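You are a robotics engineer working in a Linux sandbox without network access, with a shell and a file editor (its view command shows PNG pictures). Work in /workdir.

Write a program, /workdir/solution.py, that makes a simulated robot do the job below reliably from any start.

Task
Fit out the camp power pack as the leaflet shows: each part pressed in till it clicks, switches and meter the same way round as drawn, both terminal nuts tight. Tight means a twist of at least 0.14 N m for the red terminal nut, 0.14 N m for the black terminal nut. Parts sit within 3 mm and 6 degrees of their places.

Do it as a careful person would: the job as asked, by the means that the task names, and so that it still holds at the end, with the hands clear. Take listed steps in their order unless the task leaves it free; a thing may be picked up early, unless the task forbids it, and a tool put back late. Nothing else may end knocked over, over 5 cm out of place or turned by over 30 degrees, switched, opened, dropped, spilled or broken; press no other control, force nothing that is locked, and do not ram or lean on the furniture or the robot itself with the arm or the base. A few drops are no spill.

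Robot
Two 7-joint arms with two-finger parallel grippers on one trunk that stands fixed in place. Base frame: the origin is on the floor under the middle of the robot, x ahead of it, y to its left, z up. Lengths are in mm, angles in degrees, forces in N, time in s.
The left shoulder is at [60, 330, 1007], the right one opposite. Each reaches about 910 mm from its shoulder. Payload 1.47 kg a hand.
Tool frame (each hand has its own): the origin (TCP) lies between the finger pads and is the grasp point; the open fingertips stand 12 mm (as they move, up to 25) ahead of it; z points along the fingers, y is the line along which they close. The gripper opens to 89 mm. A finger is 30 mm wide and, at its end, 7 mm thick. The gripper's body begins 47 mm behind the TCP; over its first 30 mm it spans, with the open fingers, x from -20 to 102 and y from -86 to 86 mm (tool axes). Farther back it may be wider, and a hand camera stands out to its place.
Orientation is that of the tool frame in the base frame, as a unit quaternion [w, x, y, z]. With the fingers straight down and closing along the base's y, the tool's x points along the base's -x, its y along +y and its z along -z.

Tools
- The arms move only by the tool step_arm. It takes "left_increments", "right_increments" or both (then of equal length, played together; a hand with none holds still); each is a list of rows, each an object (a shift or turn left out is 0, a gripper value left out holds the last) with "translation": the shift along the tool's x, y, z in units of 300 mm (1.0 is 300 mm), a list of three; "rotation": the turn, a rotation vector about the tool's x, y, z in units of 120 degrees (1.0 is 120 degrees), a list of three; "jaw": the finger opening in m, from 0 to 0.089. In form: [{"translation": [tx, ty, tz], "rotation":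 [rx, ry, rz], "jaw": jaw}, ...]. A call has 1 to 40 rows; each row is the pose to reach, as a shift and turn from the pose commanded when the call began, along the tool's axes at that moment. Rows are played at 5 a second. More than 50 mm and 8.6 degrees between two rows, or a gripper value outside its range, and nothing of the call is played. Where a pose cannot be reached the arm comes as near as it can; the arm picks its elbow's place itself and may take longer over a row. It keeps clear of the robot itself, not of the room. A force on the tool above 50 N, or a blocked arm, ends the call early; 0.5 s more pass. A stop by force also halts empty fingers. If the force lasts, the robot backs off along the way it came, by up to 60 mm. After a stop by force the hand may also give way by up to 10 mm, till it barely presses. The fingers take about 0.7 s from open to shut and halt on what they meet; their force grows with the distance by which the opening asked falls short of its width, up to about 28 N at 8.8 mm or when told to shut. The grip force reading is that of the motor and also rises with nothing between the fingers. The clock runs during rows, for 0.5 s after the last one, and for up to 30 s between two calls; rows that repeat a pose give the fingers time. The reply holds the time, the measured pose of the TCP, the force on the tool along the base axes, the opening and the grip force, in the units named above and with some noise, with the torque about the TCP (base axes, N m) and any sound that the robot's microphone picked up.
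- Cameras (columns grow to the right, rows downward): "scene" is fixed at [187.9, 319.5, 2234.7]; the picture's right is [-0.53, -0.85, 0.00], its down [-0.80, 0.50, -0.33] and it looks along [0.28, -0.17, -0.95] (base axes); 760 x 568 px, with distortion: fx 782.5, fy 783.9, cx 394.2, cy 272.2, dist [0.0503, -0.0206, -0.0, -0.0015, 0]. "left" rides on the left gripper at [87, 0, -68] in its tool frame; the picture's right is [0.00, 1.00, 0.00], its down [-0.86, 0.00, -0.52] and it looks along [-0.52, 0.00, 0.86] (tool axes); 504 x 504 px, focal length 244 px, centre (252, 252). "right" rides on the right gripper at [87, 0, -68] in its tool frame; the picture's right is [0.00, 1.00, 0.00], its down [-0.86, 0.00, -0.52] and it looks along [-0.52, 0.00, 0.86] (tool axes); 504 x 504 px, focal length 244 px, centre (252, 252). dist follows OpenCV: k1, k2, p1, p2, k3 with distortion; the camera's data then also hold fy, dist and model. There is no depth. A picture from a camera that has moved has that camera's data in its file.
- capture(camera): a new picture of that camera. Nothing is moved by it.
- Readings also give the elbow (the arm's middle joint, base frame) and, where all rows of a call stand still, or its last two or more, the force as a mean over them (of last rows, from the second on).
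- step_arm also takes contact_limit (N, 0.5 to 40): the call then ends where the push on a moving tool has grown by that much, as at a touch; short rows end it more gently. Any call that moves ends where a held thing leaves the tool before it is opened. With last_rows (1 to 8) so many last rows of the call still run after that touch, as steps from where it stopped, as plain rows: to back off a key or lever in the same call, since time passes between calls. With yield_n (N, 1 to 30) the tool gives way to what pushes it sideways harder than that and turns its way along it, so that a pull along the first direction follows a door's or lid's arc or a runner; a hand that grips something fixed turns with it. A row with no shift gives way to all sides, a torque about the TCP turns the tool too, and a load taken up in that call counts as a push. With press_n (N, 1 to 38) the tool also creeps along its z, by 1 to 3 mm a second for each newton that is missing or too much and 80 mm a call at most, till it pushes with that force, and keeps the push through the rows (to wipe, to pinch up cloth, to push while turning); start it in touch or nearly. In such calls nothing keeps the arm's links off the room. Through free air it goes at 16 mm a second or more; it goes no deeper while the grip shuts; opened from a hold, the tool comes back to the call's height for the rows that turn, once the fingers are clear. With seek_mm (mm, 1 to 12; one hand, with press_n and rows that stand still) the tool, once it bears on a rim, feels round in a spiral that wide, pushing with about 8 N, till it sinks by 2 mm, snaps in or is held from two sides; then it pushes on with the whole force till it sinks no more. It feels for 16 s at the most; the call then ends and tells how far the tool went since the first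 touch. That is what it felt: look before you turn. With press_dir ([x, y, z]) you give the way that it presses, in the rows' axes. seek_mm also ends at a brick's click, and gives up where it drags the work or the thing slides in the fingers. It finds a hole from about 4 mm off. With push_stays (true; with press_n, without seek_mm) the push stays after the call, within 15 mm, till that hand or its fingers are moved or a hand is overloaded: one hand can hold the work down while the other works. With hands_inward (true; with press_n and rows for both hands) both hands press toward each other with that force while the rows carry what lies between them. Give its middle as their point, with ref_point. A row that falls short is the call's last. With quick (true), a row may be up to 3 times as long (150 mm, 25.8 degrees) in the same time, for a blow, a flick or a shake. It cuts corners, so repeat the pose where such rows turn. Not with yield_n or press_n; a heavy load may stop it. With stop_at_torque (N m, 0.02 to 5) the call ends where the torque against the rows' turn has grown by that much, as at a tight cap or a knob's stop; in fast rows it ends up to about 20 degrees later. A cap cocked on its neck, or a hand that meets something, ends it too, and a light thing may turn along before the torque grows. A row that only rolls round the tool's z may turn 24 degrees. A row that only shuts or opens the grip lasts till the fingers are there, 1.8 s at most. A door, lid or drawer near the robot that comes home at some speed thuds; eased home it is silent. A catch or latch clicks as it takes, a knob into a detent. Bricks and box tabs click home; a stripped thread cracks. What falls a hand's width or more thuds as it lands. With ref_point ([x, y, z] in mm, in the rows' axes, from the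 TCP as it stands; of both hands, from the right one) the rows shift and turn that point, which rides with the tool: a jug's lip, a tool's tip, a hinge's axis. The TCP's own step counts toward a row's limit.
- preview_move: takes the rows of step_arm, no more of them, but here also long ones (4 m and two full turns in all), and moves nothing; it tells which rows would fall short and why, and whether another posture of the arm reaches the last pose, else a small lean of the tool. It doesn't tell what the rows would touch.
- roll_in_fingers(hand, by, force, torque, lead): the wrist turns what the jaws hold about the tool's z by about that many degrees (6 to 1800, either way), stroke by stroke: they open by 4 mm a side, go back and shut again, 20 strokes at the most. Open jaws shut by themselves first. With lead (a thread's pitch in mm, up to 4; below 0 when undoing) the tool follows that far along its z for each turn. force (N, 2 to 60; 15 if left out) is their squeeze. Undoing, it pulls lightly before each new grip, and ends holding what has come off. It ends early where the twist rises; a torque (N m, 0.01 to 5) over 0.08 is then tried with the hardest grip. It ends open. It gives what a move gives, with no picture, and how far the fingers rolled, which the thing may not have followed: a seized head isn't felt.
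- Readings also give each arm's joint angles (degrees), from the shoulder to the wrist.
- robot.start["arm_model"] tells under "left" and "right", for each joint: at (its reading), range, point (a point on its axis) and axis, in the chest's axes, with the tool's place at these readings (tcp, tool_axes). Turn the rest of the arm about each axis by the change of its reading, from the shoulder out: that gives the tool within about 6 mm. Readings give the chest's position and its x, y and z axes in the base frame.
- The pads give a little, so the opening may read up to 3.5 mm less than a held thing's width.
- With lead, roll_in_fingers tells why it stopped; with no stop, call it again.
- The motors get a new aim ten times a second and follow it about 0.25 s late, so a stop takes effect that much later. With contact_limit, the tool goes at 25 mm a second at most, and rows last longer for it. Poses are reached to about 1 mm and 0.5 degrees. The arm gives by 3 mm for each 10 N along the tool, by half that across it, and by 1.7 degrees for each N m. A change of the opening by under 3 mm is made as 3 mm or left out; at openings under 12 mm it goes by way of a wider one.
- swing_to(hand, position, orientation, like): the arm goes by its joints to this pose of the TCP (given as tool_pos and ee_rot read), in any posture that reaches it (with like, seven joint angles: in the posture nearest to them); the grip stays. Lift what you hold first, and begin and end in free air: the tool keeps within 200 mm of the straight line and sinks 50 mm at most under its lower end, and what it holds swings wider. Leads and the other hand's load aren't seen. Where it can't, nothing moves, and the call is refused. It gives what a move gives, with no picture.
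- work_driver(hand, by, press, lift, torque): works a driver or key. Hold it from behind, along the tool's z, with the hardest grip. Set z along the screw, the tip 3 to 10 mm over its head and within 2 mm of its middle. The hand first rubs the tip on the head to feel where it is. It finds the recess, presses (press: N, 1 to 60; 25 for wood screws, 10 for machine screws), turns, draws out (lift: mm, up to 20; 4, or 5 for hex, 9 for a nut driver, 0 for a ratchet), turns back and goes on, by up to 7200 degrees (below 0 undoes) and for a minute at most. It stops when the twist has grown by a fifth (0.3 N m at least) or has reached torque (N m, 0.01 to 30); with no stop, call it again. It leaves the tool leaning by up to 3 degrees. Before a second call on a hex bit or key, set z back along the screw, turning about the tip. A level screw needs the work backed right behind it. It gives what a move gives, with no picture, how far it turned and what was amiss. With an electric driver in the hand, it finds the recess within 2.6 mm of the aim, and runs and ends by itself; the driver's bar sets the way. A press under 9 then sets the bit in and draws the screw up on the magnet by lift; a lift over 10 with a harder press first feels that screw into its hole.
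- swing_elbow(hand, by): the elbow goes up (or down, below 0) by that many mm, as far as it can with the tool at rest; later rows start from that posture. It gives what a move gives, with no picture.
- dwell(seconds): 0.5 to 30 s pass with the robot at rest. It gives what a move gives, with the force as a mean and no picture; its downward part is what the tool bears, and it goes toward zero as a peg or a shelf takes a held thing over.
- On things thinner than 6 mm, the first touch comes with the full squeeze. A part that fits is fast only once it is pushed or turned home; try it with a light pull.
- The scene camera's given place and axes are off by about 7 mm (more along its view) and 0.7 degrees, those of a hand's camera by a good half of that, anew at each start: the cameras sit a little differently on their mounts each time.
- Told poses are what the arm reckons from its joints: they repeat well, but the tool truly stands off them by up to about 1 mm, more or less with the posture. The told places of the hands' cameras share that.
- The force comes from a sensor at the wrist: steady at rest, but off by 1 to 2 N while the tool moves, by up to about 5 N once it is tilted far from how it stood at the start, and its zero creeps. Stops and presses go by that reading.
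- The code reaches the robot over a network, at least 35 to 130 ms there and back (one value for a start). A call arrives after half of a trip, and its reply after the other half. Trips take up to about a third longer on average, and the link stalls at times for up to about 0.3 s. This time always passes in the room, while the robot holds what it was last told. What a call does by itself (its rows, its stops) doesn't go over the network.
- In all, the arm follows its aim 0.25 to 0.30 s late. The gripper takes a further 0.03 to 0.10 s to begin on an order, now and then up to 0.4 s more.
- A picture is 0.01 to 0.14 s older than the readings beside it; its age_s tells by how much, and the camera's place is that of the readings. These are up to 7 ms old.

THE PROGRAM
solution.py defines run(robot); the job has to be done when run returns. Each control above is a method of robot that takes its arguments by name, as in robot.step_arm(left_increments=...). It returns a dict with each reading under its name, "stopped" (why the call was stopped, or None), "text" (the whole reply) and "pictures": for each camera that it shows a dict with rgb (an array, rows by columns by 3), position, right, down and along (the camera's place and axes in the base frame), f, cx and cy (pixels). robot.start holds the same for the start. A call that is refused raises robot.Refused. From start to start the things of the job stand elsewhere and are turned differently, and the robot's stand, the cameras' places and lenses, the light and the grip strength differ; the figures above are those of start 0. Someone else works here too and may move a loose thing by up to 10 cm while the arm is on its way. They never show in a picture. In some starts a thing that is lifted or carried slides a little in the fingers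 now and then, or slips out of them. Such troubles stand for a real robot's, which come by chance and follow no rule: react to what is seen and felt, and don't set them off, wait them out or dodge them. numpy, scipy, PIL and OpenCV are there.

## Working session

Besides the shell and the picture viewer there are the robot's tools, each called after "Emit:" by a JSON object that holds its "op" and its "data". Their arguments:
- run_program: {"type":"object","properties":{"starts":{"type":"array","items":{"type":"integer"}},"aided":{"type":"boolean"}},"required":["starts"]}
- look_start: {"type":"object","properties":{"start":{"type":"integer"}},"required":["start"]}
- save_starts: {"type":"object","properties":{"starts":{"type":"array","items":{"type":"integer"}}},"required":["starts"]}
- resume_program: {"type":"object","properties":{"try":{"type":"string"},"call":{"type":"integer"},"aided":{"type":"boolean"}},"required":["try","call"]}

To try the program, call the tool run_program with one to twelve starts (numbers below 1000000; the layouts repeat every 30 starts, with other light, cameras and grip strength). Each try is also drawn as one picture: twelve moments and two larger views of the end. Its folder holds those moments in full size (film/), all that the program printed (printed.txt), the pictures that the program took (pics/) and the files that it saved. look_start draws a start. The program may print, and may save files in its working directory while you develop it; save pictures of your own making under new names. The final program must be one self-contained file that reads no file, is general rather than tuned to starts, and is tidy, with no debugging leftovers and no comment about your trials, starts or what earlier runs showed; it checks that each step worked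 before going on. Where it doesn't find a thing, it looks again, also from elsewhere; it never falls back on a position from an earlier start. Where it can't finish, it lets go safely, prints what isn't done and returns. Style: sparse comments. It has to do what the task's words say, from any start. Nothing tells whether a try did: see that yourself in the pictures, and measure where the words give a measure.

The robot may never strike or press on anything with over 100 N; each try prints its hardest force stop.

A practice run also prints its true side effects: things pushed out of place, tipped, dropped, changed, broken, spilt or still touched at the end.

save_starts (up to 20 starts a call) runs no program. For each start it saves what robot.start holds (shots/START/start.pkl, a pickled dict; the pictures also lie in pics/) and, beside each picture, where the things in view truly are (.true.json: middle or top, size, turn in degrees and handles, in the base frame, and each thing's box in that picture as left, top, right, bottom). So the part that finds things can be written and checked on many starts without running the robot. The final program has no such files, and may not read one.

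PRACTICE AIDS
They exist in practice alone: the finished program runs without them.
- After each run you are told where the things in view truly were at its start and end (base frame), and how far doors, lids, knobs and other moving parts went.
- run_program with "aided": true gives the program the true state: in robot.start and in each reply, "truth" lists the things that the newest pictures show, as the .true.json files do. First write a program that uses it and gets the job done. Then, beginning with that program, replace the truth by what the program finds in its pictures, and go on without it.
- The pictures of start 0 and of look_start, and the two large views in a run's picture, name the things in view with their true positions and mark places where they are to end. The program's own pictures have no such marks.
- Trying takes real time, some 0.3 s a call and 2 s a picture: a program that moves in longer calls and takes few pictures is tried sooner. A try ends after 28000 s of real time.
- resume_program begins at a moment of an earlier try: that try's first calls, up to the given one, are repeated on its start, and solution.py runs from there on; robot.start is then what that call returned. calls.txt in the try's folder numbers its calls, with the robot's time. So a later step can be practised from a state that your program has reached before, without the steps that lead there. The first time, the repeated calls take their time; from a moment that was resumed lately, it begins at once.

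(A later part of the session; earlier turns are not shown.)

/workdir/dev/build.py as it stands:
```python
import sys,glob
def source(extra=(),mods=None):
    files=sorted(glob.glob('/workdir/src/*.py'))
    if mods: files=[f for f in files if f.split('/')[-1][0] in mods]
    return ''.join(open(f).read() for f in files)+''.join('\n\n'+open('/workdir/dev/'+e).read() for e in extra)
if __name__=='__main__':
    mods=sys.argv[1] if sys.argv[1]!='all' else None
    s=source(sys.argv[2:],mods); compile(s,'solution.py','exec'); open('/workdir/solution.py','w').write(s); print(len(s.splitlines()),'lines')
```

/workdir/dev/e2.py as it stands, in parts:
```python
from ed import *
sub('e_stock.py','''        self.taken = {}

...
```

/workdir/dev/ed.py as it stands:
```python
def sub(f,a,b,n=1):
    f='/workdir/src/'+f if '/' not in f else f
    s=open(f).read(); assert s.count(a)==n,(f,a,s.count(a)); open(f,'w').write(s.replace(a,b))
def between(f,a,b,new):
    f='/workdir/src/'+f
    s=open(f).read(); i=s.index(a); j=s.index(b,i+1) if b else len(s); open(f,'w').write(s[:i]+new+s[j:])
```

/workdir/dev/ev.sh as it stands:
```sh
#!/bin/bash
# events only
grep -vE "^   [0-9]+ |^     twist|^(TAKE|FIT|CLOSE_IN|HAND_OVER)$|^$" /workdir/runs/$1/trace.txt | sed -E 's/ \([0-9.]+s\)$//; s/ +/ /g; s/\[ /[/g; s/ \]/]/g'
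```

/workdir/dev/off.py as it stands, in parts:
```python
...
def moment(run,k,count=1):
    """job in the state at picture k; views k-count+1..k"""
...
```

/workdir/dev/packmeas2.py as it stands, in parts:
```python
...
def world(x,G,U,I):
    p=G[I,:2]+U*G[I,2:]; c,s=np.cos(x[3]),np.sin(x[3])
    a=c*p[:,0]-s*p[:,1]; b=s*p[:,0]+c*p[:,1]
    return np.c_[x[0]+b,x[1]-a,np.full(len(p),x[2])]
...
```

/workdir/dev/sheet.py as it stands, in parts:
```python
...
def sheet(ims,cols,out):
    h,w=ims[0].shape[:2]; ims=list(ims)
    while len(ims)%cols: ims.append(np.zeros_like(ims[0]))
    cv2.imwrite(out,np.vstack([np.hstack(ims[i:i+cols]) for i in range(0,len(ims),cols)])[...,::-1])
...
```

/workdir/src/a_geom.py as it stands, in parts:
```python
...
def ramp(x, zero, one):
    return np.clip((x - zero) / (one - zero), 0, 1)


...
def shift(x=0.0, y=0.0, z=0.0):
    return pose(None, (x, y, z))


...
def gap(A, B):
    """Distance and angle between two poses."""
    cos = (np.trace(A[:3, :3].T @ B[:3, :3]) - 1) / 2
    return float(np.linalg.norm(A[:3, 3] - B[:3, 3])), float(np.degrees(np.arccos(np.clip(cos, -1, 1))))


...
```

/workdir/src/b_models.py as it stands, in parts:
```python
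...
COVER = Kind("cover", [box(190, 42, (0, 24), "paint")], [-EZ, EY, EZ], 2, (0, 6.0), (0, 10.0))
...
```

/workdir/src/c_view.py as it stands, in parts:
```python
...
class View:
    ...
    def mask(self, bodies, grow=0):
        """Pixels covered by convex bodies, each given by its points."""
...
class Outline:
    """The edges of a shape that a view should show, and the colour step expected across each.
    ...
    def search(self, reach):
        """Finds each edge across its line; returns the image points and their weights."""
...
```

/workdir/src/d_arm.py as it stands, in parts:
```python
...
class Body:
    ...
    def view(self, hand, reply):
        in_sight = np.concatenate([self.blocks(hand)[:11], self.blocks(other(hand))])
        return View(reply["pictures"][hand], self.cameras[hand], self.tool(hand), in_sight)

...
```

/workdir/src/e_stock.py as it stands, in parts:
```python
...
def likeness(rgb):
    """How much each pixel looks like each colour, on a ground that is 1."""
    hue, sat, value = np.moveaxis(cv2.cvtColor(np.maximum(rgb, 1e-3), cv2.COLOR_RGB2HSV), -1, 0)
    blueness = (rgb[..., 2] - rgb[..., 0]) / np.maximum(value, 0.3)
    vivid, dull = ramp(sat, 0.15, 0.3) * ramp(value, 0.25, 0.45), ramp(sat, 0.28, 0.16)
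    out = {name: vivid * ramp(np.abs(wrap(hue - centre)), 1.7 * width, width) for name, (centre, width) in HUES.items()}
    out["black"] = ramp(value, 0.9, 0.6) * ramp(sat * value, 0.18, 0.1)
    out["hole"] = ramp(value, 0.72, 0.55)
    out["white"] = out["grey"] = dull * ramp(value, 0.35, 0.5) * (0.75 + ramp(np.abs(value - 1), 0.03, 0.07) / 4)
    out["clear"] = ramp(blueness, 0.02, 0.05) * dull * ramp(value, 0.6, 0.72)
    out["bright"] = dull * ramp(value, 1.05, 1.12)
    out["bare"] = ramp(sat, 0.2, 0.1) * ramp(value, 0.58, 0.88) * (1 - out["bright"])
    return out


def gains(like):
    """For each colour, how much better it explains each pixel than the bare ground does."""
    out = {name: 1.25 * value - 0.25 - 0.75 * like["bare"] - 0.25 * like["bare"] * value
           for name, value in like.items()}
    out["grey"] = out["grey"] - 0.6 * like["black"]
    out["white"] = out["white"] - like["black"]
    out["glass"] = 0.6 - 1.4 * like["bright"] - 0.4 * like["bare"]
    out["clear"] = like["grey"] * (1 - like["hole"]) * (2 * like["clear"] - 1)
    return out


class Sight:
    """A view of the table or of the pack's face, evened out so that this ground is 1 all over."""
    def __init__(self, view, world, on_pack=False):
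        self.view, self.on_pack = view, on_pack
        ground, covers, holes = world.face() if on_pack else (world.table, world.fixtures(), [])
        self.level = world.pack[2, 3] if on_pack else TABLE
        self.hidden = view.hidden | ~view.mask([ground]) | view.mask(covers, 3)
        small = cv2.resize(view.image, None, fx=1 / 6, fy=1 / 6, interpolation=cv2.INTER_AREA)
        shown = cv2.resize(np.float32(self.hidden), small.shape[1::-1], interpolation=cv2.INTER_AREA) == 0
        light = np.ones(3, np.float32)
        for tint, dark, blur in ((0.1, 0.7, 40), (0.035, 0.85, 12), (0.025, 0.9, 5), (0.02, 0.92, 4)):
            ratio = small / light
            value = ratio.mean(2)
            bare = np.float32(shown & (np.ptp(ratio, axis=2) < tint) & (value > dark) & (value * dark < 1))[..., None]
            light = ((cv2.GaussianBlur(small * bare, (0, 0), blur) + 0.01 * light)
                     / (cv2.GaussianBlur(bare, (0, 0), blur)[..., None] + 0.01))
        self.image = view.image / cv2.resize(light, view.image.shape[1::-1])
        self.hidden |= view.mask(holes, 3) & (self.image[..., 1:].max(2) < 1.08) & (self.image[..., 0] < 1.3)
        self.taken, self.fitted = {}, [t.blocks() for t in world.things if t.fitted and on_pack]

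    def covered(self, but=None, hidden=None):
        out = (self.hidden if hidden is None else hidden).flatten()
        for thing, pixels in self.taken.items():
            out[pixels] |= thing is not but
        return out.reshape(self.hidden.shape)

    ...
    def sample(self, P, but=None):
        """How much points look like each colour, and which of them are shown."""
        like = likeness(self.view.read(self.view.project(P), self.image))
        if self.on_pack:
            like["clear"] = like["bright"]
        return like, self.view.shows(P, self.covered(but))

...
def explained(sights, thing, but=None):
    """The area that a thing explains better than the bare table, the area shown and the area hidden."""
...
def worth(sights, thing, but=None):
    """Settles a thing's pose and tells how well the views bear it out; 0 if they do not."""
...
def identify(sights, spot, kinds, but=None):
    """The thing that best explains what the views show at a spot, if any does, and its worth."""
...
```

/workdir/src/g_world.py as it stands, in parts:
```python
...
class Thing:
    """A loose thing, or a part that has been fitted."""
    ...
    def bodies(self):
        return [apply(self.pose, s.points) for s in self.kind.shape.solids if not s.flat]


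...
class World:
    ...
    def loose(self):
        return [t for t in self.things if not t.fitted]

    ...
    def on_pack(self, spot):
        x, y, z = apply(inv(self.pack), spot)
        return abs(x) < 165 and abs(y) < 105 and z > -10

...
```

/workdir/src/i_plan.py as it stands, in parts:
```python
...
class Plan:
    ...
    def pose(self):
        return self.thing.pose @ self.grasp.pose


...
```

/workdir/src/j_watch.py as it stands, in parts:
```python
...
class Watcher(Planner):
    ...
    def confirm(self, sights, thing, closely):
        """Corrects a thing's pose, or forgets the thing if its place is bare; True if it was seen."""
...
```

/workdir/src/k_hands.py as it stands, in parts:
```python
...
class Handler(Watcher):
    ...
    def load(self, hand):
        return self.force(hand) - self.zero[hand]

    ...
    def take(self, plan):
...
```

```bash
cd /workdir && bash dev/ev.sh 031_start1 | awk '/SETUP/{f=1} f' | cut -c1-150 | head -60; cat src/x_trace.py 2>/dev/null || cat dev/x_trace.py | head -150
```

```text
SETUP FAILED no free way
RECOVER
SET_ASIDE
LAY_DOWN
LOCATE 0 [0.4 -0. 0.2] [-0. 0.6 0.2]
CONFIRM* clear cover True fit 0.54 moved [-2.8 -2.9] 1.4
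STEP 18 clear cover call 426 t=728
PLAN 4.0 clear cover right at [435. 235. 761.] lean 0 w24 o38 snug=True to None
CONFIRM* clear cover True fit 0.39 moved [0.1 0.1] 0.4
LOCATE 0 [0.5 0.3 -0.] [0.1 0.3 -0.4]
LOCATE 0 [-1.5 0.5 -0.2] [0. -0.5 0.3]
PACK 0.87 [-0.3 -0.9 1.] [0. 0. -0.1]
LOCATE 0 [-0.6 0.3 -0.2] [0. 0.1 0.1]
PRESSED False 7N h=15.6
WRIGGLE
PRESSED False 8N h=15.2
SEEK False
PRESSED False 10N h=14.5
PRESSED False 25N h=13.8
SEEK False
SEATED False False err [-5.5 11.8 12.6] [-0.2 -0.3 0.4] F=0
PULL_OUT True
TROUBLE in fit: the clear cover does not go into its place
RECOVER
SET_ASIDE
LAY_DOWN
LOCATE 0 [0. -0.1 -0.6] [-0. 0.7 0.1]
CONFIRM* clear cover False fit 0.39 moved [0. 0.] 0.0
PLAN 2.6 clear cover left at [438. 239. 752.] lean 10 w42 o56 snug=True to None
CONFIRM* clear cover True fit 0.42 moved [58.3 0.7] 179.9
PLAN 5.0 clear cover left at [497. 239. 752.] lean 10 w42 o56 snug=True to None
CONFIRM* clear cover False fit 0.42 moved [0. 0.] 0.0
LOOK_AT
CONFIRM* clear cover True fit 0.48 moved [-63.3 -1.2] 0.3
PLAN 2.7 clear cover left at [433. 238. 752.] lean 10 w42 o56 snug=True to None
CONFIRM* clear cover True fit 0.46 moved [-70.4 1.] 0.4
PLAN 5.8 clear cover right at [363. 239. 752.] lean 10 w42 o56 snug=True to None
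CONFIRM* clear cover True fit 0.39 moved [73. -0.1] 0.0
PLAN 5.7 clear cover left at [436. 239. 752.] lean 10 w42 o56 snug=True to None
CONFIRM* clear cover True fit 0.41 moved [-70.5 0.4] 0.1
PLAN 5.8 clear cover right at [366. 239. 752.] lean 10 w42 o56 snug=True to None
CONFIRM* clear cover True fit 0.45 moved [72.3 -0.6] 0.0
PLAN 5.7 clear cover left at [438. 239. 752.] lean 10 w42 o56 snug=True to None
CONFIRM* clear cover True fit 0.42 moved [-70.8 0.3] 0.0
PLAN 5.8 clear cover right at [367. 239. 752.] lean 10 w42 o56 snug=True to None
CONFIRM* clear cover True fit 0.48 moved [71. 0.] 0.0
TROUBLE in close_in: the clear cover is not where it seemed to be
RECOVER
PLAN 2.7 clear cover left at [438. 239. 752.] lean 10 w42 o56 snug=True to None
CONFIRM* clear cover True fit 0.42 moved [-65.9 0.2] 0.0
PLAN 5.8 clear cover right at [372. 239. 752.] lean 10 w42 o56 snug=True to None
CONFIRM* clear cover True fit 0.37 moved [65.9 -0.5] 0.0
PLAN 5.7 clear cover left at [438. 239. 752.] lean 10 w42 o56 snug=True to None
CONFIRM* clear cover True fit 0.37 moved [-72.2 0.2] 0.1
PLAN 5.8 clear cover right at [366. 239. 752.] lean 10 w42 o56 snug=True to None
CONFIRM* clear cover True fit 0.43 moved [72.1 -0.4] 0.1
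PLAN 5.7 clear cover left at [438. 239. 752.] lean 10 w42 o56 snug=True to None
CONFIRM* clear cover True fit 0.50 moved [-0. 0.4] 0.0
REFUSED swing_to it found no way there; nothing moved
LOCATE 0 [0. 0.5 0.] [0. -0.1 -0.2]
import traceback


def _wrap(cls, name, before=None, after=None):
    inner = getattr(cls, name)

    def outer(self, *a, **k):
        if before:
            note(before(self, *a, **k))
        t0 = time.process_time()
        try:
            out = inner(self, *a, **k)
        except Trouble as e:
            note(f"TROUBLE in {name}: {e}")
            raise
        except Exception as e:
            if not getattr(e, "noted", False):
                note("CRASH", traceback.format_exc())
            e.noted = True
            raise
        if after:
            note(after(self, out, *a, **k), f"({time.process_time() - t0:.1f}s)")
        return out
    setattr(cls, name, outer)


def _d(A, B):
    D = inv(A) @ B
    return f"{D[:3, 3].round(1)} {turn_of(D[:3, :3]).round(1)}"


STATES = {}


def _state(m):
    w = m.world
    th = lambda t: (t.kind.name, t.colour, t.pose.copy(), t.fitted)
    return dict(pack=w.pack, leaflet=w.leaflet, table=w.table, things=[th(t) for t in w.things], site=m.site,
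                held={h: (th(x.thing), x.pose.copy(), x.width, x.rest) for h, x in m.held.items() if x},
                cameras={h: (c.offset.copy(), c.grey) for h, c in m.cameras.items()})


def _step(m, kind, colour, x, y):
    STATES[f"call{CALLS[0]}"] = _state(m)
    return f"STEP {[s[2:] for s in STEPS].index((x, y))} {colour} {kind.name} call {CALLS[0]} t={m.now['time_s']:.0f}"


def _pic(m, out, hand):
    STATES[len(LOG) - 1] = _state(m)
    return ""


_picture = Body.picture


def _picture2(self, hand):
    out = _picture(self, hand)
    _pic(self, out, hand)
    return out


Body.picture = _picture2
_wrap(Job, "step", _step)
_wrap(Planner, "plan", None, lambda m, p, *a: f"PLAN {p.cost:.1f} {p.thing} {p.hand} " + (f"SLIDE {p.means} {p.thing.middle.round()} by {p.move.round()}" if isinstance(p, Slide) else f"at {p.thing.middle.round()} lean {angle(p.pose[:3, 2], -EZ):.0f} w{p.grasp.width:.0f} o{p.opening:.0f} snug={p.grasp.snug} to {None if p.target is None else p.target[:3, 3].round()}" if p.thing else ""))
_confirm = Watcher.confirm


def _confirm2(self, sights, thing, closely):
    before = thing.pose
    out = _confirm(self, sights, thing, closely)
    if closely or thing not in self.world.things or gap(before, thing.pose)[0] > 2.5:
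        note(f"CONFIRM{'*' * closely} {thing} {out} {'' if thing in self.world.things else 'GONE'} fit {thing.fit:.2f} moved {(thing.pose - before)[:2, 3].round(1)} {gap(before, thing.pose)[1]:.1f}")
    return out


Watcher.confirm = _confirm2
_discover = discover


def discover(*a):
    out = _discover(*a)
    if out:
        note("DISCOVER", len(out), [f"{t} {t.middle.round()} r{t.rest} {t.fit:.2f}" for t in out] if len(out) < 6 else "")
    return out


_locate = Watcher.locate


def _locate2(self, hand, *a, **k):
    before = self.held[hand].pose
    out = _locate(self, hand, *a, **k)
    D = self.held[hand].pose @ inv(before)
    middle = self.held[hand].thing.kind.shape.middle
    note(f"LOCATE 0 {(apply(self.held[hand].pose, middle) - apply(before, middle)).round(1)} {turn_of(D[:3, :3]).round(1)}")
    return out


Watcher.locate = _locate2
_marks = Watcher.read_marks


def _marks2(self, hand, view):
    before = self.held[hand].pose
    out = _marks(self, hand, view)
    note(f"MARKS {turn_of(before[:3, :3].T @ self.held[hand].pose[:3, :3])[2]:.1f}")
    return out


Watcher.read_marks = _marks2
_wrap(Watcher, "search", lambda m, k, c: f"SEARCH {c} {k.name}" if (k, c) in m.missing() else "")
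_wrap(Watcher, "take_stock", None, lambda m, o, *a: f"STOCK missing {[(k.name, c) for k, c in m.missing()]}")
_wrap(Watcher, "sight_pack", None, lambda m, o, *a: f"PACK {o[1]:.2f} {_d(m.world.pack, o[0])}")
_wrap(Fitter, "sits_low", None, lambda m, o, *a: f"LOW {o}")
_wrap(Handler, "pull_out", None, lambda m, o, *a: f"PULL_OUT {o}")
_slid = Watcher.has_slid


def _slid2(self, hand, view):
    before = self.held[hand].pose
    out = _slid(self, hand, view)
    if out:
        middle = self.held[hand].thing.kind.shape.middle
        note(f"SLID {(apply(self.held[hand].pose, middle) - apply(before, middle)).round(1)} {gap(before, self.held[hand].pose)[1]:.0f}")
    return out


Watcher.has_slid = _slid2
_wrap(Fitter, "press", None, lambda m, o, hand, *a: f"PRESSED {m.clicked} {o:.0f}N " + (f"h={m.height(hand, m.world.pack @ m.site @ shift(z=-m.held[hand].thing.kind.sink)):.1f}" if m.held[hand] else ""))


def _seated(m, out, hand, seat):
    hold = m.held[hand]
    D = inv(m.tool(hand)) @ seat
    STATES[f"true{len(LOG) - 1}"] = (D, m.clicked)
    return f"SEATED {out} {m.clicked} err {(D - hold.pose)[:3, 3].round(1)} {turn_of(D[:3, :3] @ hold.pose[:3, :3].T).round(1)} F={m.load(hand)[2]:.0f}"


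_wrap(Fitter, "press_in", None, _seated)
_wrap(Fitter, "seek", None, lambda m, o, *a: f"SEEK {o}")
_wrap(Fitter, "twist", None, lambda m, o, *a: f"     twist {o:.2f}")
for _cls, _n in ((Handler, "hand_over"), (Handler, "lay_down"), (Handler, "set_aside"), (Fitter, "fit"), (Fitter, "push_home"), (Job, "recover"), (Watcher, "look_at"), (Handler, "take"), (Handler, "slide"), (Handler, "close_in"), (Fitter, "retake"), (Fitter, "wriggle"), (Mover, "untangle"), (Fitter, "find_pack_again")):
    _wrap(_cls, _n, lambda *a, _n=_n, **k: _n.upper())
_wrap(Job, "gather", lambda m, k: f"GATHER {[(str(t), s.round()) for t, s in m.fallen]}" if m.fallen else "")
_run = run
_job_step = Job.step


def _go_on(self, *a):
    try:
```

```bash
cd /workdir && cat src/k_hands.py
```

```text
# ---------------------------------------------------------------- taking, passing and laying down

class Handler(Watcher):
    """Takes things from the table, passes them between the hands and lays them down."""

    def __init__(self, robot):
        super().__init__(robot)
        self.zero = {h: self.force(h) for h in HANDS}

    def load(self, hand):
        return self.force(hand) - self.zero[hand]

    def bear(self, hand, force):
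        """Moves the arm's aim so that the tool pushes straight down with a force."""
        step = self.arms[hand].give(self.joints(hand)) @ (self.load(hand) * (0.7, 0.7, 1) - force * EZ)
        tool = self.tool(hand)
        goal = pose(rotvec(np.radians(step[3:])) @ tool[:3, :3], tool[:3, 3] + step[:3])
        self.check(hand, self.play(hand, [blend(tool, goal, 0.5), goal], hold=1))

    def unload(self, hand, limit=3.5):
        for _ in range(3):
            if np.linalg.norm(self.load(hand)) > limit:
                self.bear(hand, 0.0)

    def feel(self, hand, goal, limit=4.0):
        """Moves gently toward a pose; True if the tool touched something on the way."""
        reply = self.line(hand, goal, 25, contact_limit=limit)
        self.check(hand, reply)
        return bool(reply["stopped"])

    def lower(self, hand, depth):
        return self.feel(hand, shift(z=-depth) @ self.tool(hand))

    def rise(self, hand, height):
        self.check(hand, self.line(hand, shift(z=height) @ self.tool(hand), 100))

    def pull_out(self, hand):
        """Draws the hand and what it holds straight up; False if that is fast."""
        self.unload(hand)
        fast = self.feel(hand, shift(z=35) @ self.tool(hand), 12.0)
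        self.unload(hand)
        return not fast

    def open_to(self, hand, opening):
        change = abs(self.opening(hand) - opening)
        if 1.2 < change < 3.5:
            self.jaws(hand, opening + 8)
        if change > 1.2:
            self.jaws(hand, opening)

    def grip(self, hand, thing, grasp, slack=0.0):
        """Comes in along the fingers and shuts them; returns where the thing then sits in them."""
        goal, self.zero[hand] = thing.pose @ grasp.pose, self.force(hand)
        opening, snug, fault = self.opening(hand), grasp.snug and not slack, None
        self.go(hand, goal @ shift(z=-45), 100)
        if self.feel(hand, goal, 5.0) and gap(self.tool(hand), goal)[0] > 2.5 + slack:
            fault = "met something on their way to"
        else:
            miss = (inv(self.tool(hand)) @ goal)[:3, 3] * (1, 0, 1)
            self.jaws(hand, grasp.width - 12 if snug else 0)
            if (grasp.width - 3.5 if snug else 5) < self.opening(hand) < grasp.width + 3.5 + slack:
                return shift(*miss) @ inv(grasp.pose)
            self.jaws(hand, opening)
        self.line(hand, goal @ shift(z=-STAND_OFF), 100)
        self.balked[hand].append(goal)
        raise Trouble(f"the fingers {fault or 'did not close as expected on'} the {thing}")

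    def let_go(self, hand, play):
        """Opens the fingers; returns the thing, with the pose that it is left in."""
        hold, self.held[hand] = self.held[hand], None
        hold.thing.pose = self.tool(hand) @ hold.pose
        self.jaws(hand, hold.width + play)
        return hold.thing

    def close_in(self, kind, colour):
        """Brings a hand before the thing that is to be taken next, until a picture bears out the plan."""
        stay, looked, searched = None, False, False
        for _ in range(8):
            things = self.candidates(kind, colour)
            plan = self.plan(things, stay)
            if isinstance(plan, Slide) or not np.isfinite(plan.cost):
                if looked and plan.thing:
                    return plan
                if looked and (searched or not self.missing()):
                    raise Trouble(f"there is no way to take the {colour} {kind.name}")
                if looked:
                    self.search(*self.missing()[-1])
                    searched = True
                    continue
                thing = plan.thing or things[0]
                self.look_at(thing.middle, 190, 160, thing)
                stay, looked = None, True
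                continue
            hand, thing, before = plan.hand, plan.thing, plan.pose
            self.park(other(hand))
            self.open_to(hand, plan.opening)
            self.travel(hand, before @ shift(z=-STAND_OFF), plan.q)
            label = str(thing)
            if thing not in self.review([self.picture(hand)], thing.middle, target=thing) or str(thing) != label:
                if thing in self.world.things and thing not in self.look_at(thing.middle, 190, 130, thing):
                    self.forget(thing)
                elif thing in self.world.things and str(thing) == label and np.all(np.array(gap(plan.pose, before)) < (3, 5)):
                    self.park(other(hand))
                    self.travel(hand, plan.pose @ shift(z=-STAND_OFF), plan.q)
                    return plan
                stay = None
                continue
            change = np.array(gap(plan.pose, before))
            if stay and np.all(change < (1, 2)) or np.all(change < (8, 10)) and np.isfinite(
                    self.rate(hand, [plan.pose], plan.opening, margin=-0.5)[1][0]):
                return plan
            stay = hand
        raise Trouble(f"the {colour} {kind.name} is not where it seemed to be")

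    def fetch(self, kind, colour):
        """Lifts a part, moving it or others about first where that is needed; returns the hand."""
        for _ in range(9):
            plan = self.close_in(kind, colour)
            if self.world.on_pack(plan.thing.middle):
                self.known = {}
            if isinstance(plan, Slide):
                self.slide(plan)
                continue
            self.take(plan)
            if plan.target is None:
                return plan.hand
            self.lay_down(plan.hand, plan.target)
        raise Trouble(f"the {colour} {kind.name} cannot be brought within reach")

    def slide(self, plan):
        hand, thing, start, origin = plan.hand, plan.thing, plan.start, plan.thing.middle
        if plan.means == "stick":
            self.stick_hand = hand
            try:
                self.fetch(COVER, "clear")
            finally:
                self.stick_hand = None
        else:
            self.jaws(hand, 0)
        self.park(other(hand))
        self.travel(hand, shift(z=35) @ start)
        self.zero[hand] = self.force(hand)
        landed = self.lower(hand, 52) and self.tool(hand)[2, 3] < start[2, 3] + 5
        if landed:
            self.play(hand, [shift(z=-2.0 if plan.means == "drag" else 2.2) @ self.tool(hand)], hold=1)
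            before = self.tool(hand)[:3, 3]
            self.feel(hand, shift(*plan.move) @ self.tool(hand), 10.0)
            gone = (self.tool(hand)[:3, 3] - before) @ unit(plan.move) - 9 * (plan.means != "drag")
            thing.pose = shift(*(max(gone, 0) * unit(plan.move))) @ thing.pose
            if plan.means != "drag":
                self.line(hand, shift(*(-6 * unit(plan.move))) @ self.tool(hand))
        self.rise(hand, 50)
        if self.held[hand]:
            self.set_aside(hand)
        if thing not in self.look_at(thing.middle, 220, 160, thing) and thing in self.world.things:
            self.forget(thing)
        if np.linalg.norm(thing.middle - origin) < 15:
            self.balked[hand].append(start)

    def take(self, plan):
        hand, thing, on_pack = plan.hand, plan.thing, self.world.on_pack(plan.thing.middle)
        in_hand = self.grip(hand, thing, plan.grasp, 9.0 * self.world.in_doubt(thing))
        self.world.things.remove(thing)
        self.held[hand] = Hold(thing, in_hand, plan.grasp.width if plan.grasp.snug and not on_pack else self.opening(hand),
                               thing.kind.rests[thing.rest])
        if on_pack and not self.pull_out(hand):
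            self.balked[hand].append(plan.pose)
            raise Trouble(f"the {thing} does not come off the pack")
        self.rise(hand, 10 if on_pack else 45)

    def lay_down(self, hand, target):
        """Sets what a hand holds on the table at a pose, and looks how it lies."""
        hold = self.held[hand]
        self.travel(hand, shift(z=50) @ target @ inv(hold.pose))
        view = self.picture(hand)
        self.check(hand, self.now)
        self.review([view], target[:3, 3])
        self.has_slid(hand, view)
        self.locate(hand, view)
        if clearance(moved(hold.thing.kind.shape.blocks, target[None]), self.world.obstacles(floor=TABLE - 100))[0] < 6:
            raise Trouble("the spot on the table is taken")
        self.zero[hand] = self.force(hand)
        self.lower(hand, 68)
        thing = self.let_go(hand, PLAY[0])
        thing.pose = pose(target[:3, :3], (*thing.pose[:2, 3], target[2, 3]))
        self.world.things.append(thing)
        self.go(hand, self.tool(hand) @ shift(z=-STAND_OFF), 100)
        self.review([self.picture(hand)], thing.middle, target=thing)

    def set_aside(self, hand):
        """Lays down what a hand holds, wherever there is room."""
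        hold = self.held[hand]
        hold.thing.pose = self.tool(hand) @ hold.pose
        spots, cost = self.free_spots(hold.thing)
        cost = cost + self.far_from(hand, spots) + self.far_from(other(hand), spots) / 3
        R = tool_axes(0) @ hold.pose[:3, :3]
        P = hold.thing.kind.shape.points @ R.T
        for rest, lift in itertools.product((hold.rest, pose(R, -np.r_[P.mean(0)[:2], P[:, 2].min()])), (0, 5, 15)):
            poses, total = self.berths(hold.thing, rest, spots, cost)
            total = total + self.rate(hand, shift(z=lift) @ poses @ inv(hold.pose), hold.width + PLAY[0])[1]
            if np.isfinite(total).any():
                return self.lay_down(hand, poses[np.argmin(total)])
        raise Trouble(f"there is no room for the {hold.thing}")

    def hand_over(self, giver):
        """Passes a part that is held by its foot to the other hand, which takes it by its head."""
        taker, hold = other(giver), self.held[giver]
        thing, last = hold.thing, None
        for _ in range(4):
            cost, grasp, X, q = self.passing(giver, thing.kind, inv(hold.pose), hold.width, last is not None)
            if not np.isfinite(cost):
                raise Trouble(f"there is no way to hand over the {thing}")
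            stand_off = X @ grasp.pose @ shift(z=-STAND_OFF)
            if last is not None and np.all(np.array(gap(stand_off, last)) < (6, 7)):
                break
            if q is not None:
                self.park(taker)
                self.travel(giver, X @ inv(hold.pose), q[giver])
            self.open_to(taker, grasp.width + 12)
            self.travel(taker, stand_off, q and q[taker])
            own, view = self.picture(giver), self.picture(taker)
            self.check(giver, self.now)
            self.has_slid(giver, own)
            self.locate(giver, own)
            self.locate(giver, view, sigma=(1.3, 1.3, 1.3, 0.5, 0.5, 0.5))
            if thing.kind is SWITCH:
                self.read_switch(giver, view)
            last = stand_off
        else:
            raise Trouble(f"the {thing} does not stay put in the fingers")
        thing.pose = self.tool(giver) @ hold.pose
        self.held[taker] = Hold(thing, self.grip(taker, thing, grasp), grasp.width, pose())
        self.let_go(giver, 8)
        self.go(giver, self.tool(giver) @ shift(z=-STAND_OFF), 100)
        self.check(taker, self.now)

    def read_switch(self, hand, view):
        """Tells from a switch's face which way round it is, and its colour."""
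        hold = self.held[hand]
        T = self.tool(hand) @ hold.pose
        patch = np.array([(x, y, 29.5) for x in np.linspace(-3, 3, 5) for y in np.linspace(-3, 3, 9)])
        ends = [view.read(view.project(apply(T, patch + (0, y, 0)))[None])[0] for y in (7.5, -7.5, 0)]
        white = [np.sort(rgb.min(1) / rgb.max(1))[-12:].mean() for rgb in ends[:2]]
        if abs(white[0] - white[1]) < 0.12:
            raise Trouble("the switch's mark is not to be seen")
        if white[1] > white[0]:
            hold.pose = hold.pose @ pose(rot(EZ, 180))
            hold.rest = hold.rest @ pose(rot(EZ, 180))
        like = likeness(ends[2][None])
        colour = max(by_kind(STOCK)[SWITCH], key=lambda name: like[name].mean())
        if colour != hold.thing.colour and like[colour].mean() > 0.3:
            hold.thing.colour = colour
            raise Trouble(f"this is the {colour} switch")
```

```bash
cd /workdir && awk '/^STEP 18/{f=1} f' runs/031_start1/trace.txt | grep -E "capture|CONFIRM|PLAN" | cut -c1-110 | sed -n 1,40p; cat dev/log.py | head -60
```

```text
PLAN 4.0 clear cover right at [435. 235. 761.] lean 0 w24 o38 snug=True to None (0.4s)
CONFIRM* clear cover True  fit 0.39 moved [0.1 0.1] 0.4
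CONFIRM* clear cover False  fit 0.39 moved [0. 0.] 0.0
PLAN 2.6 clear cover left at [438. 239. 752.] lean 10 w42 o56 snug=True to None (0.4s)
CONFIRM* clear cover True  fit 0.42 moved [58.3  0.7] 179.9
PLAN 5.0 clear cover left at [497. 239. 752.] lean 10 w42 o56 snug=True to None (0.2s)
CONFIRM* clear cover False  fit 0.42 moved [0. 0.] 0.0
CONFIRM* clear cover True  fit 0.48 moved [-63.3  -1.2] 0.3
PLAN 2.7 clear cover left at [433. 238. 752.] lean 10 w42 o56 snug=True to None (0.1s)
CONFIRM* clear cover True  fit 0.46 moved [-70.4   1. ] 0.4
PLAN 5.8 clear cover right at [363. 239. 752.] lean 10 w42 o56 snug=True to None (0.9s)
CONFIRM* clear cover True  fit 0.39 moved [73.  -0.1] 0.0
PLAN 5.7 clear cover left at [436. 239. 752.] lean 10 w42 o56 snug=True to None (0.1s)
CONFIRM* clear cover True  fit 0.41 moved [-70.5   0.4] 0.1
PLAN 5.8 clear cover right at [366. 239. 752.] lean 10 w42 o56 snug=True to None (0.1s)
CONFIRM* clear cover True  fit 0.45 moved [72.3 -0.6] 0.0
PLAN 5.7 clear cover left at [438. 239. 752.] lean 10 w42 o56 snug=True to None (0.1s)
CONFIRM* clear cover True  fit 0.42 moved [-70.8   0.3] 0.0
PLAN 5.8 clear cover right at [367. 239. 752.] lean 10 w42 o56 snug=True to None (0.1s)
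CONFIRM* clear cover True  fit 0.48 moved [71.  0.] 0.0
PLAN 2.7 clear cover left at [438. 239. 752.] lean 10 w42 o56 snug=True to None (0.3s)
CONFIRM* clear cover True  fit 0.42 moved [-65.9   0.2] 0.0
PLAN 5.8 clear cover right at [372. 239. 752.] lean 10 w42 o56 snug=True to None (1.0s)
CONFIRM* clear cover True  fit 0.37 moved [65.9 -0.5] 0.0
PLAN 5.7 clear cover left at [438. 239. 752.] lean 10 w42 o56 snug=True to None (0.1s)
CONFIRM* clear cover True  fit 0.37 moved [-72.2   0.2] 0.1
PLAN 5.8 clear cover right at [366. 239. 752.] lean 10 w42 o56 snug=True to None (0.1s)
CONFIRM* clear cover True  fit 0.43 moved [72.1 -0.4] 0.1
PLAN 5.7 clear cover left at [438. 239. 752.] lean 10 w42 o56 snug=True to None (0.1s)
CONFIRM* clear cover True  fit 0.50 moved [-0.   0.4] 0.0
import pickle, time
LOG = []
T0 = time.time()
_call = Body.call
TRACE = open("trace.txt", "w", buffering=1)
CALLS = [0]
np.set_printoptions(suppress=True, precision=2, linewidth=200)


def note(*a):
    print(*a, file=TRACE)


def _logged(self, name, **arguments):
    try:
        reply = _call(self, name, **arguments)
    except self.robot.Refused as e:
        note("REFUSED", name, e)
        raise
    CALLS[0] += 1
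    if name == "capture":
        picture = dict(reply["pictures"][arguments["camera"]])
        picture["rgb"] = cv2.imencode(".png", picture["rgb"])[1].tobytes()
        LOG.append((arguments["camera"], picture, {k: v for k, v in self.now.items() if k not in ("pictures", "text")}))
        note(f"   {CALLS[0]} picture #{len(LOG) - 1} {arguments['camera']}")
    elif name != "dwell":
        hand = arguments.get("hand") or ("left" if "left_increments" in arguments else "right")
        extra = {k: v for k, v in arguments.items() if not k.endswith("increments") and k not in ("hand", "camera", "position", "orientation", "like", "press_dir")}
        text = [l for l in reply.get("text", "").splitlines() if not l.startswith(("left", "right", "time_s", "chest", "truth", "stop"))]
        rest = {k: v for k, v in reply.items() if not k.startswith(("left_", "right_", "time_s", "chest", "truth", "text", "pictures", "stopped"))}
        note(f"   {CALLS[0]} [{self.now['time_s']:.0f}|{time.time() - T0:.0f}] {'' if name == 'step_arm' else name[:5]} {hand[0]} {extra or ''} p={self.now[hand + '_tool_pos']} f={self.now[hand + '_ft_force']} "
             f"o={self.now[hand + '_opening']}/{self.now[hand + '_gripper_force']} q={np.round(self.joints(hand)).astype(int).tolist()} {'TOUCH' if 'as much as was asked' in (reply['stopped'] or '') else reply['stopped'] or ''} {' | '.join(text)[:500]}")
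    return reply


Body.call = _logged


def save_log():
    pickle.dump(LOG, open("log.pkl", "wb"))
    print("real time", round(time.time() - T0))
```

```bash
cd /workdir && awk '/^STEP 18/{f=1} f' runs/031_start1/trace.txt | grep -E "picture|CONFIRM" | cut -c1-110 | sed -n 1,26p; cd dev; export OMP_NUM_THREADS=1 OPENBLAS_NUM_THREADS=1; cat sheet.py
```

```text
   432 picture #58 right
CONFIRM* clear cover True  fit 0.39 moved [0.1 0.1] 0.4
   442 picture #59 right
   444 picture #60 left
   456 picture #61 left
   488 picture #62 left
   493 picture #63 left
CONFIRM* clear cover False  fit 0.39 moved [0. 0.] 0.0
   497 picture #64 left
CONFIRM* clear cover True  fit 0.42 moved [58.3  0.7] 179.9
   500 picture #65 left
CONFIRM* clear cover False  fit 0.42 moved [0. 0.] 0.0
   505 picture #66 left
   508 picture #67 left
CONFIRM* clear cover True  fit 0.48 moved [-63.3  -1.2] 0.3
   512 picture #68 left
CONFIRM* clear cover True  fit 0.46 moved [-70.4   1. ] 0.4
   519 picture #69 right
CONFIRM* clear cover True  fit 0.39 moved [73.  -0.1] 0.0
   525 picture #70 left
CONFIRM* clear cover True  fit 0.41 moved [-70.5   0.4] 0.1
   531 picture #71 right
CONFIRM* clear cover True  fit 0.45 moved [72.3 -0.6] 0.0
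   537 picture #72 left
CONFIRM* clear cover True  fit 0.42 moved [-70.8   0.3] 0.0
   543 picture #73 right
import pickle,cv2,numpy as np,sys
def sheet(ims,cols,out):
    h,w=ims[0].shape[:2]; ims=list(ims)
    while len(ims)%cols: ims.append(np.zeros_like(ims[0]))
    cv2.imwrite(out,np.vstack([np.hstack(ims[i:i+cols]) for i in range(0,len(ims),cols)])[...,::-1])
def up(im,k): return cv2.resize(np.ascontiguousarray(im),None,fx=k,fy=k,interpolation=cv2.INTER_CUBIC)
def load(run): return pickle.load(open(f'/workdir/runs/{run}/log.pkl','rb'))
```

```bash
cd /workdir/dev; export OMP_NUM_THREADS=1 OPENBLAS_NUM_THREADS=1; cat > t_pics.py <<'E'
from off import *
run=sys.argv[1]; ims=[]
for k in map(int,sys.argv[2:]):
    m,(v,)=moment(run,k)
    im=np.clip(v.image*165,0,255).astype(np.uint8).copy()
    for t in m.world.loose():
        if t.kind is COVER:
            for p in Outline(v,t.kind.shape,t.pose,t.colour).uv[::2]: cv2.circle(im,tuple(np.round(p).astype(int)),1,(0,255,255),-1)
    im=np.ascontiguousarray(im[::-1,::-1]); cv2.putText(im,str(k),(4,18),0,.6,(255,255,0),2); ims.append(im)
sheet(ims,3,'/tmp/s.png')
E
python t_pics.py 031_start1 58 63 64 68 69 70
```

```text
(no output)
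```

View /tmp/s.png

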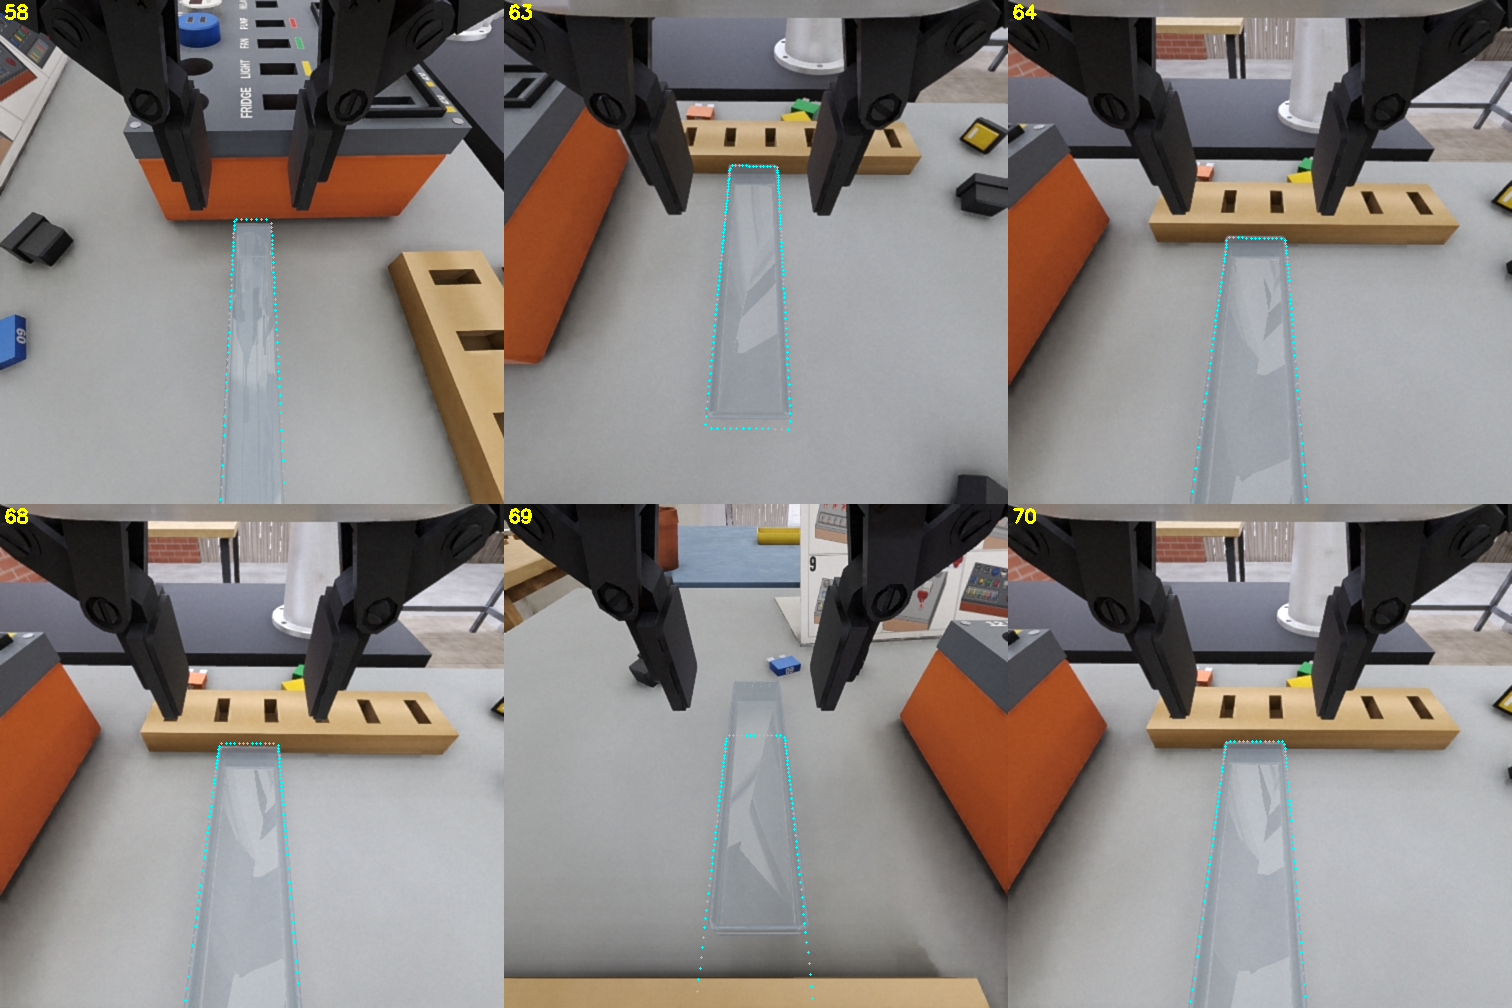

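```bash
cd /workdir/dev; export OMP_NUM_THREADS=1 OPENBLAS_NUM_THREADS=1; cat > t_cov5.py <<'E'
from off import *
run=sys.argv[1]; ims=[]
for k in map(int,sys.argv[2:]):
    m,(v,)=moment(run,k); w=m.world
    t=[t for t in w.loose() if t.kind is COVER][0]
    s=Sight(v,w)
    for x in w.loose(): s.take(x)
    g=explained([s],t,t); b=Thing(COVER,'clear',t.pose); val=worth([s],b,t)
    r,more=identify([s],t.middle,{COVER:['clear']},t)
    print(k,'explained',g.round(),'value %.0f fit %.2f share %.2f'%(val,b.fit,b.share),'| rival',None if r is None else ((r.middle-t.middle).round(),round(more),round(r.fit,2),round(r.share,2),r.rest))
    like=likeness(s.image); G=gains(like)['clear']
    im=np.clip(np.stack([G*120+128]*3,-1),0,255).astype(np.uint8); im[s.covered(t)]=(60,0,0)
    bl=(s.image[...,2]-s.image[...,0]); im2=np.clip(np.stack([bl*2000+60]*3,-1),0,255).astype(np.uint8)
    bl=(v.image[...,2]-v.image[...,0]); im3=np.clip(np.stack([bl*2000+60]*3,-1),0,255).astype(np.uint8)
    ims+=[np.ascontiguousarray(cv2.resize(i,(336,336))[::-1,::-1]) for i in (im,im2,im3)]
sheet(ims,3,'/tmp/s.png')
E
python t_cov5.py 031_start1 63 64 68;  awk '/^STEP 18/{f=1} f' ../runs/031_start3/trace.txt | grep -E "picture|CONFIRM" | grep -B1 GONE | head -8
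```

```text
63 explained [1277. 8442.  734.] value 0 fit 0.25 share 0.15 | rival None
64 explained [ 812. 6056. 3303.] value 0 fit 0.48 share 0.15 | rival (array([58.,  1., -0.]), 527, 0.42, np.float64(0.28), 0)
68 explained [1040. 5873. 3487.] value 0 fit 0.54 share 0.17 | rival (array([-70.,   1.,  -0.]), 710, 0.46, np.float64(0.24), 0)
   531 picture #96 left
CONFIRM* clear cover False GONE fit 0.43 moved [0. 0.] 0.0
--
   623 picture #115 left
CONFIRM* clear cover False GONE fit 0.42 moved [0. 0.] 0.0
--
   729 picture #134 left
CONFIRM* clear cover False GONE fit 0.37 moved [0. 0.] 0.0
```

View /tmp/s.png

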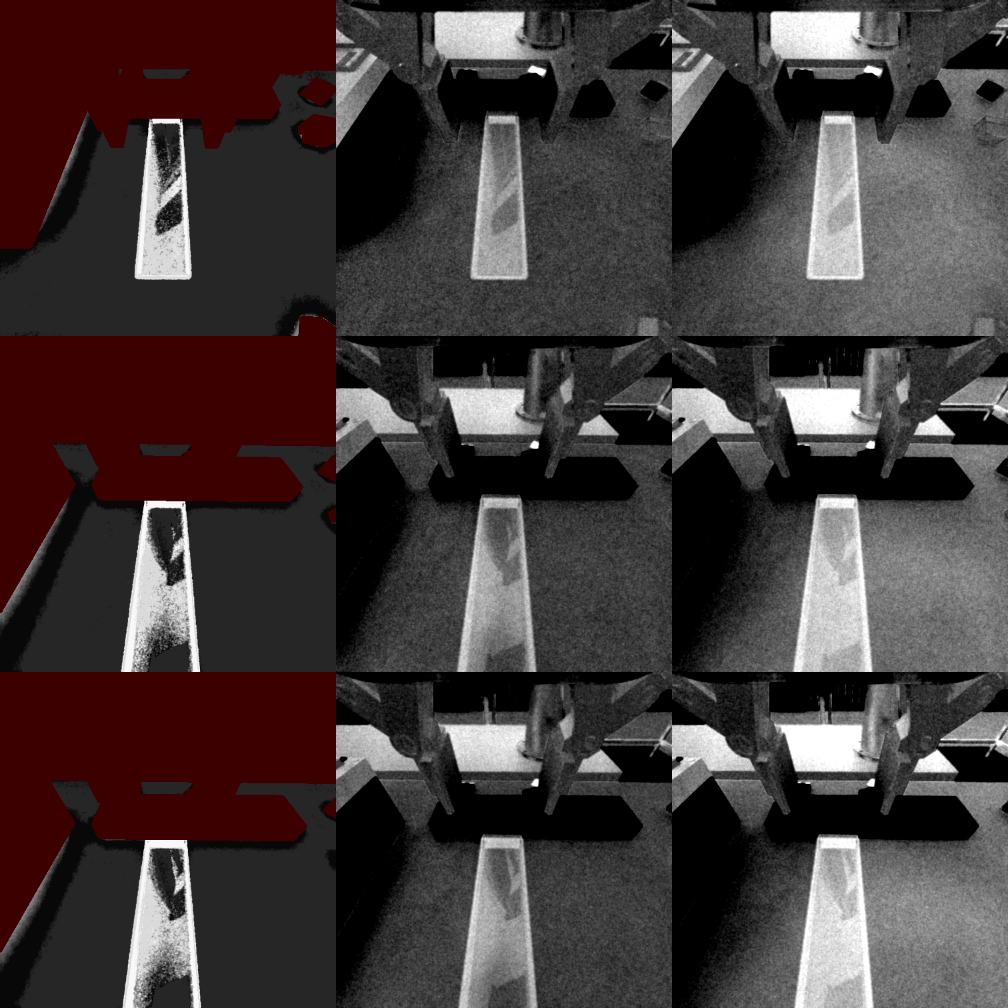

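```bash
cd /workdir/dev; export OMP_NUM_THREADS=1 OPENBLAS_NUM_THREADS=1; python t_cov5.py 031_start3 95 96 115
```

```text
95 explained [2302. 9126.  234.] value 1292 fit 0.43 share 0.27 | rival (array([ 1., -1., -0.]), 1291, 0.43, np.float64(0.27), 0)
96 explained [-1501.  6607.  2569.] value 0 fit 0.25 share -0.26 | rival None
115 explained [-1583.  6607.  2569.] value 0 fit 0.21 share -0.24 | rival None
```

View /tmp/s.png

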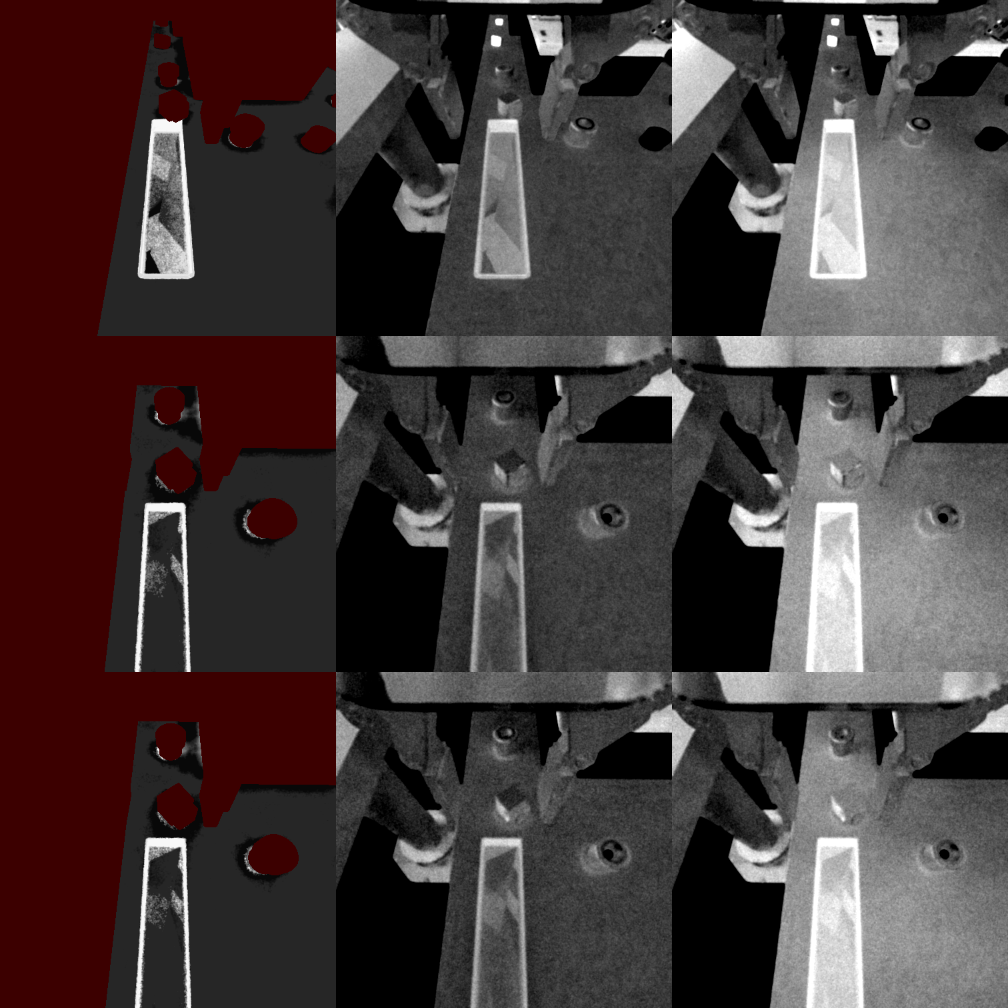

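```bash
cd /workdir/dev; export OMP_NUM_THREADS=1 OPENBLAS_NUM_THREADS=1; cat > t_cov6.py <<'E'
from off import *
import re
out=[]
for run in sys.argv[2:]:
    k=None; ks=[]
    for l in open(f'/workdir/runs/{run}/trace.txt'):
        p=re.search(r'picture #(\d+)',l)
        if p: k=int(p.group(1))
        if l.startswith('CONFIRM* clear cover'): ks.append(k)
    for k in ks[:6]:
        m,(v,)=moment(run,k); w=m.world
        ts=[t for t in w.loose() if t.kind is COVER]
        if not ts or w.on_pack(ts[0].middle): continue
        t=ts[0]; s=Sight(v,w)
        for x in w.loose(): s.take(x)
        b=Thing(COVER,'clear',t.pose); val=worth([s],b,t)
        # a bare spot beside it, as a check against false finds
        f=Thing(COVER,'clear',t.pose@shift(y=60)); f2=Thing(COVER,'clear',t.pose@shift(y=-60))
        g=[explained([s],x,None) for x in (f,f2)]
        before=t.pose; ok=m.confirm([s],t,True)
        out.append((run,k,val>0,b.share,max([x[0]/x[1] for x in g if x[1]>2000],default=-1),ok,gap(before,t.pose)[0]))
pickle.dump(out,open(sys.argv[1],'wb'))
E
R=($(ls ../runs | grep -E "^0(29|30|31)")); (python t_cov6.py /tmp/o1.pkl ${R[@]:0:14} & python t_cov6.py /tmp/o2.pkl ${R[@]:14}; wait)
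cat > /tmp/e1.py <<'E'
from ed import *
sub('e_stock.py','''    out["clear"] = ramp(blueness, 0.02, 0.05) * dull * ramp(value, 0.6, 0.72)
''','''    out["clear"], out["tinted"] = (ramp(blueness, *span) * dull * ramp(value, 0.6, 0.72) for span in ((0.02, 0.05), (0.012, 0.036)))
''')
sub('e_stock.py','''(2 * like["clear"] - 1)''','''(2 * like["tinted"] - 1)''')
sub('e_stock.py','''            like["clear"] = like["bright"]''','''            like["clear"] = like["tinted"] = like["bright"]''')
sub('e_stock.py','''        shown = cv2.resize(np.float32(self.hidden), small''','''        veiled = view.mask([body for t in world.loose() if t.kind is COVER for body in t.bodies()])
        shown = cv2.resize(np.float32(self.hidden | veiled), small''')
E
PYTHONPATH=. python /tmp/e1.py; (python t_cov6.py /tmp/n1.pkl ${R[@]:0:14} & python t_cov6.py /tmp/n2.pkl ${R[@]:14}; wait)
python - <<'E'
import pickle,numpy as np
L=lambda p:sum([pickle.load(open(f'/tmp/{p}{i}.pkl','rb')) for i in (1,2)],[])
o,n=L('o'),L('n')
print(len(o),'plain',sum(x[2] for x in o),sum(x[2] for x in n),'share',np.percentile([x[3] for x in o],[0,10,50]).round(2),np.percentile([x[3] for x in n],[0,10,50]).round(2),'beside',np.percentile([x[4] for x in o],[50,90,100]).round(2),np.percentile([x[4] for x in n],[50,90,100]).round(2))
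for a,b in zip(o,n):
    if not(a[2] and b[2]) or a[6]>8 or b[6]>8: print(a[0],a[1],a[2],round(a[3],2),a[5],round(a[6]),'|',b[2],round(b[3],2),b[5],round(b[6]))
E
```

```text
81 plain 76 80 share [-0.62  0.39  0.76] [-0.6   0.72  0.81] beside [-0.75 -0.75 -0.75] [-0.75 -0.75 -0.74]
031_start1 63 False 0.15 False 0 | True 0.69 True 0
031_start1 64 False 0.15 True 58 | True 0.72 True 1
031_start1 65 False -0.04 False 0 | True 0.62 True 59
031_start10 66 False -0.62 True 55 | False -0.6 True 55
031_start4 64 False 0.19 False 0 | True 0.79 True 1
```

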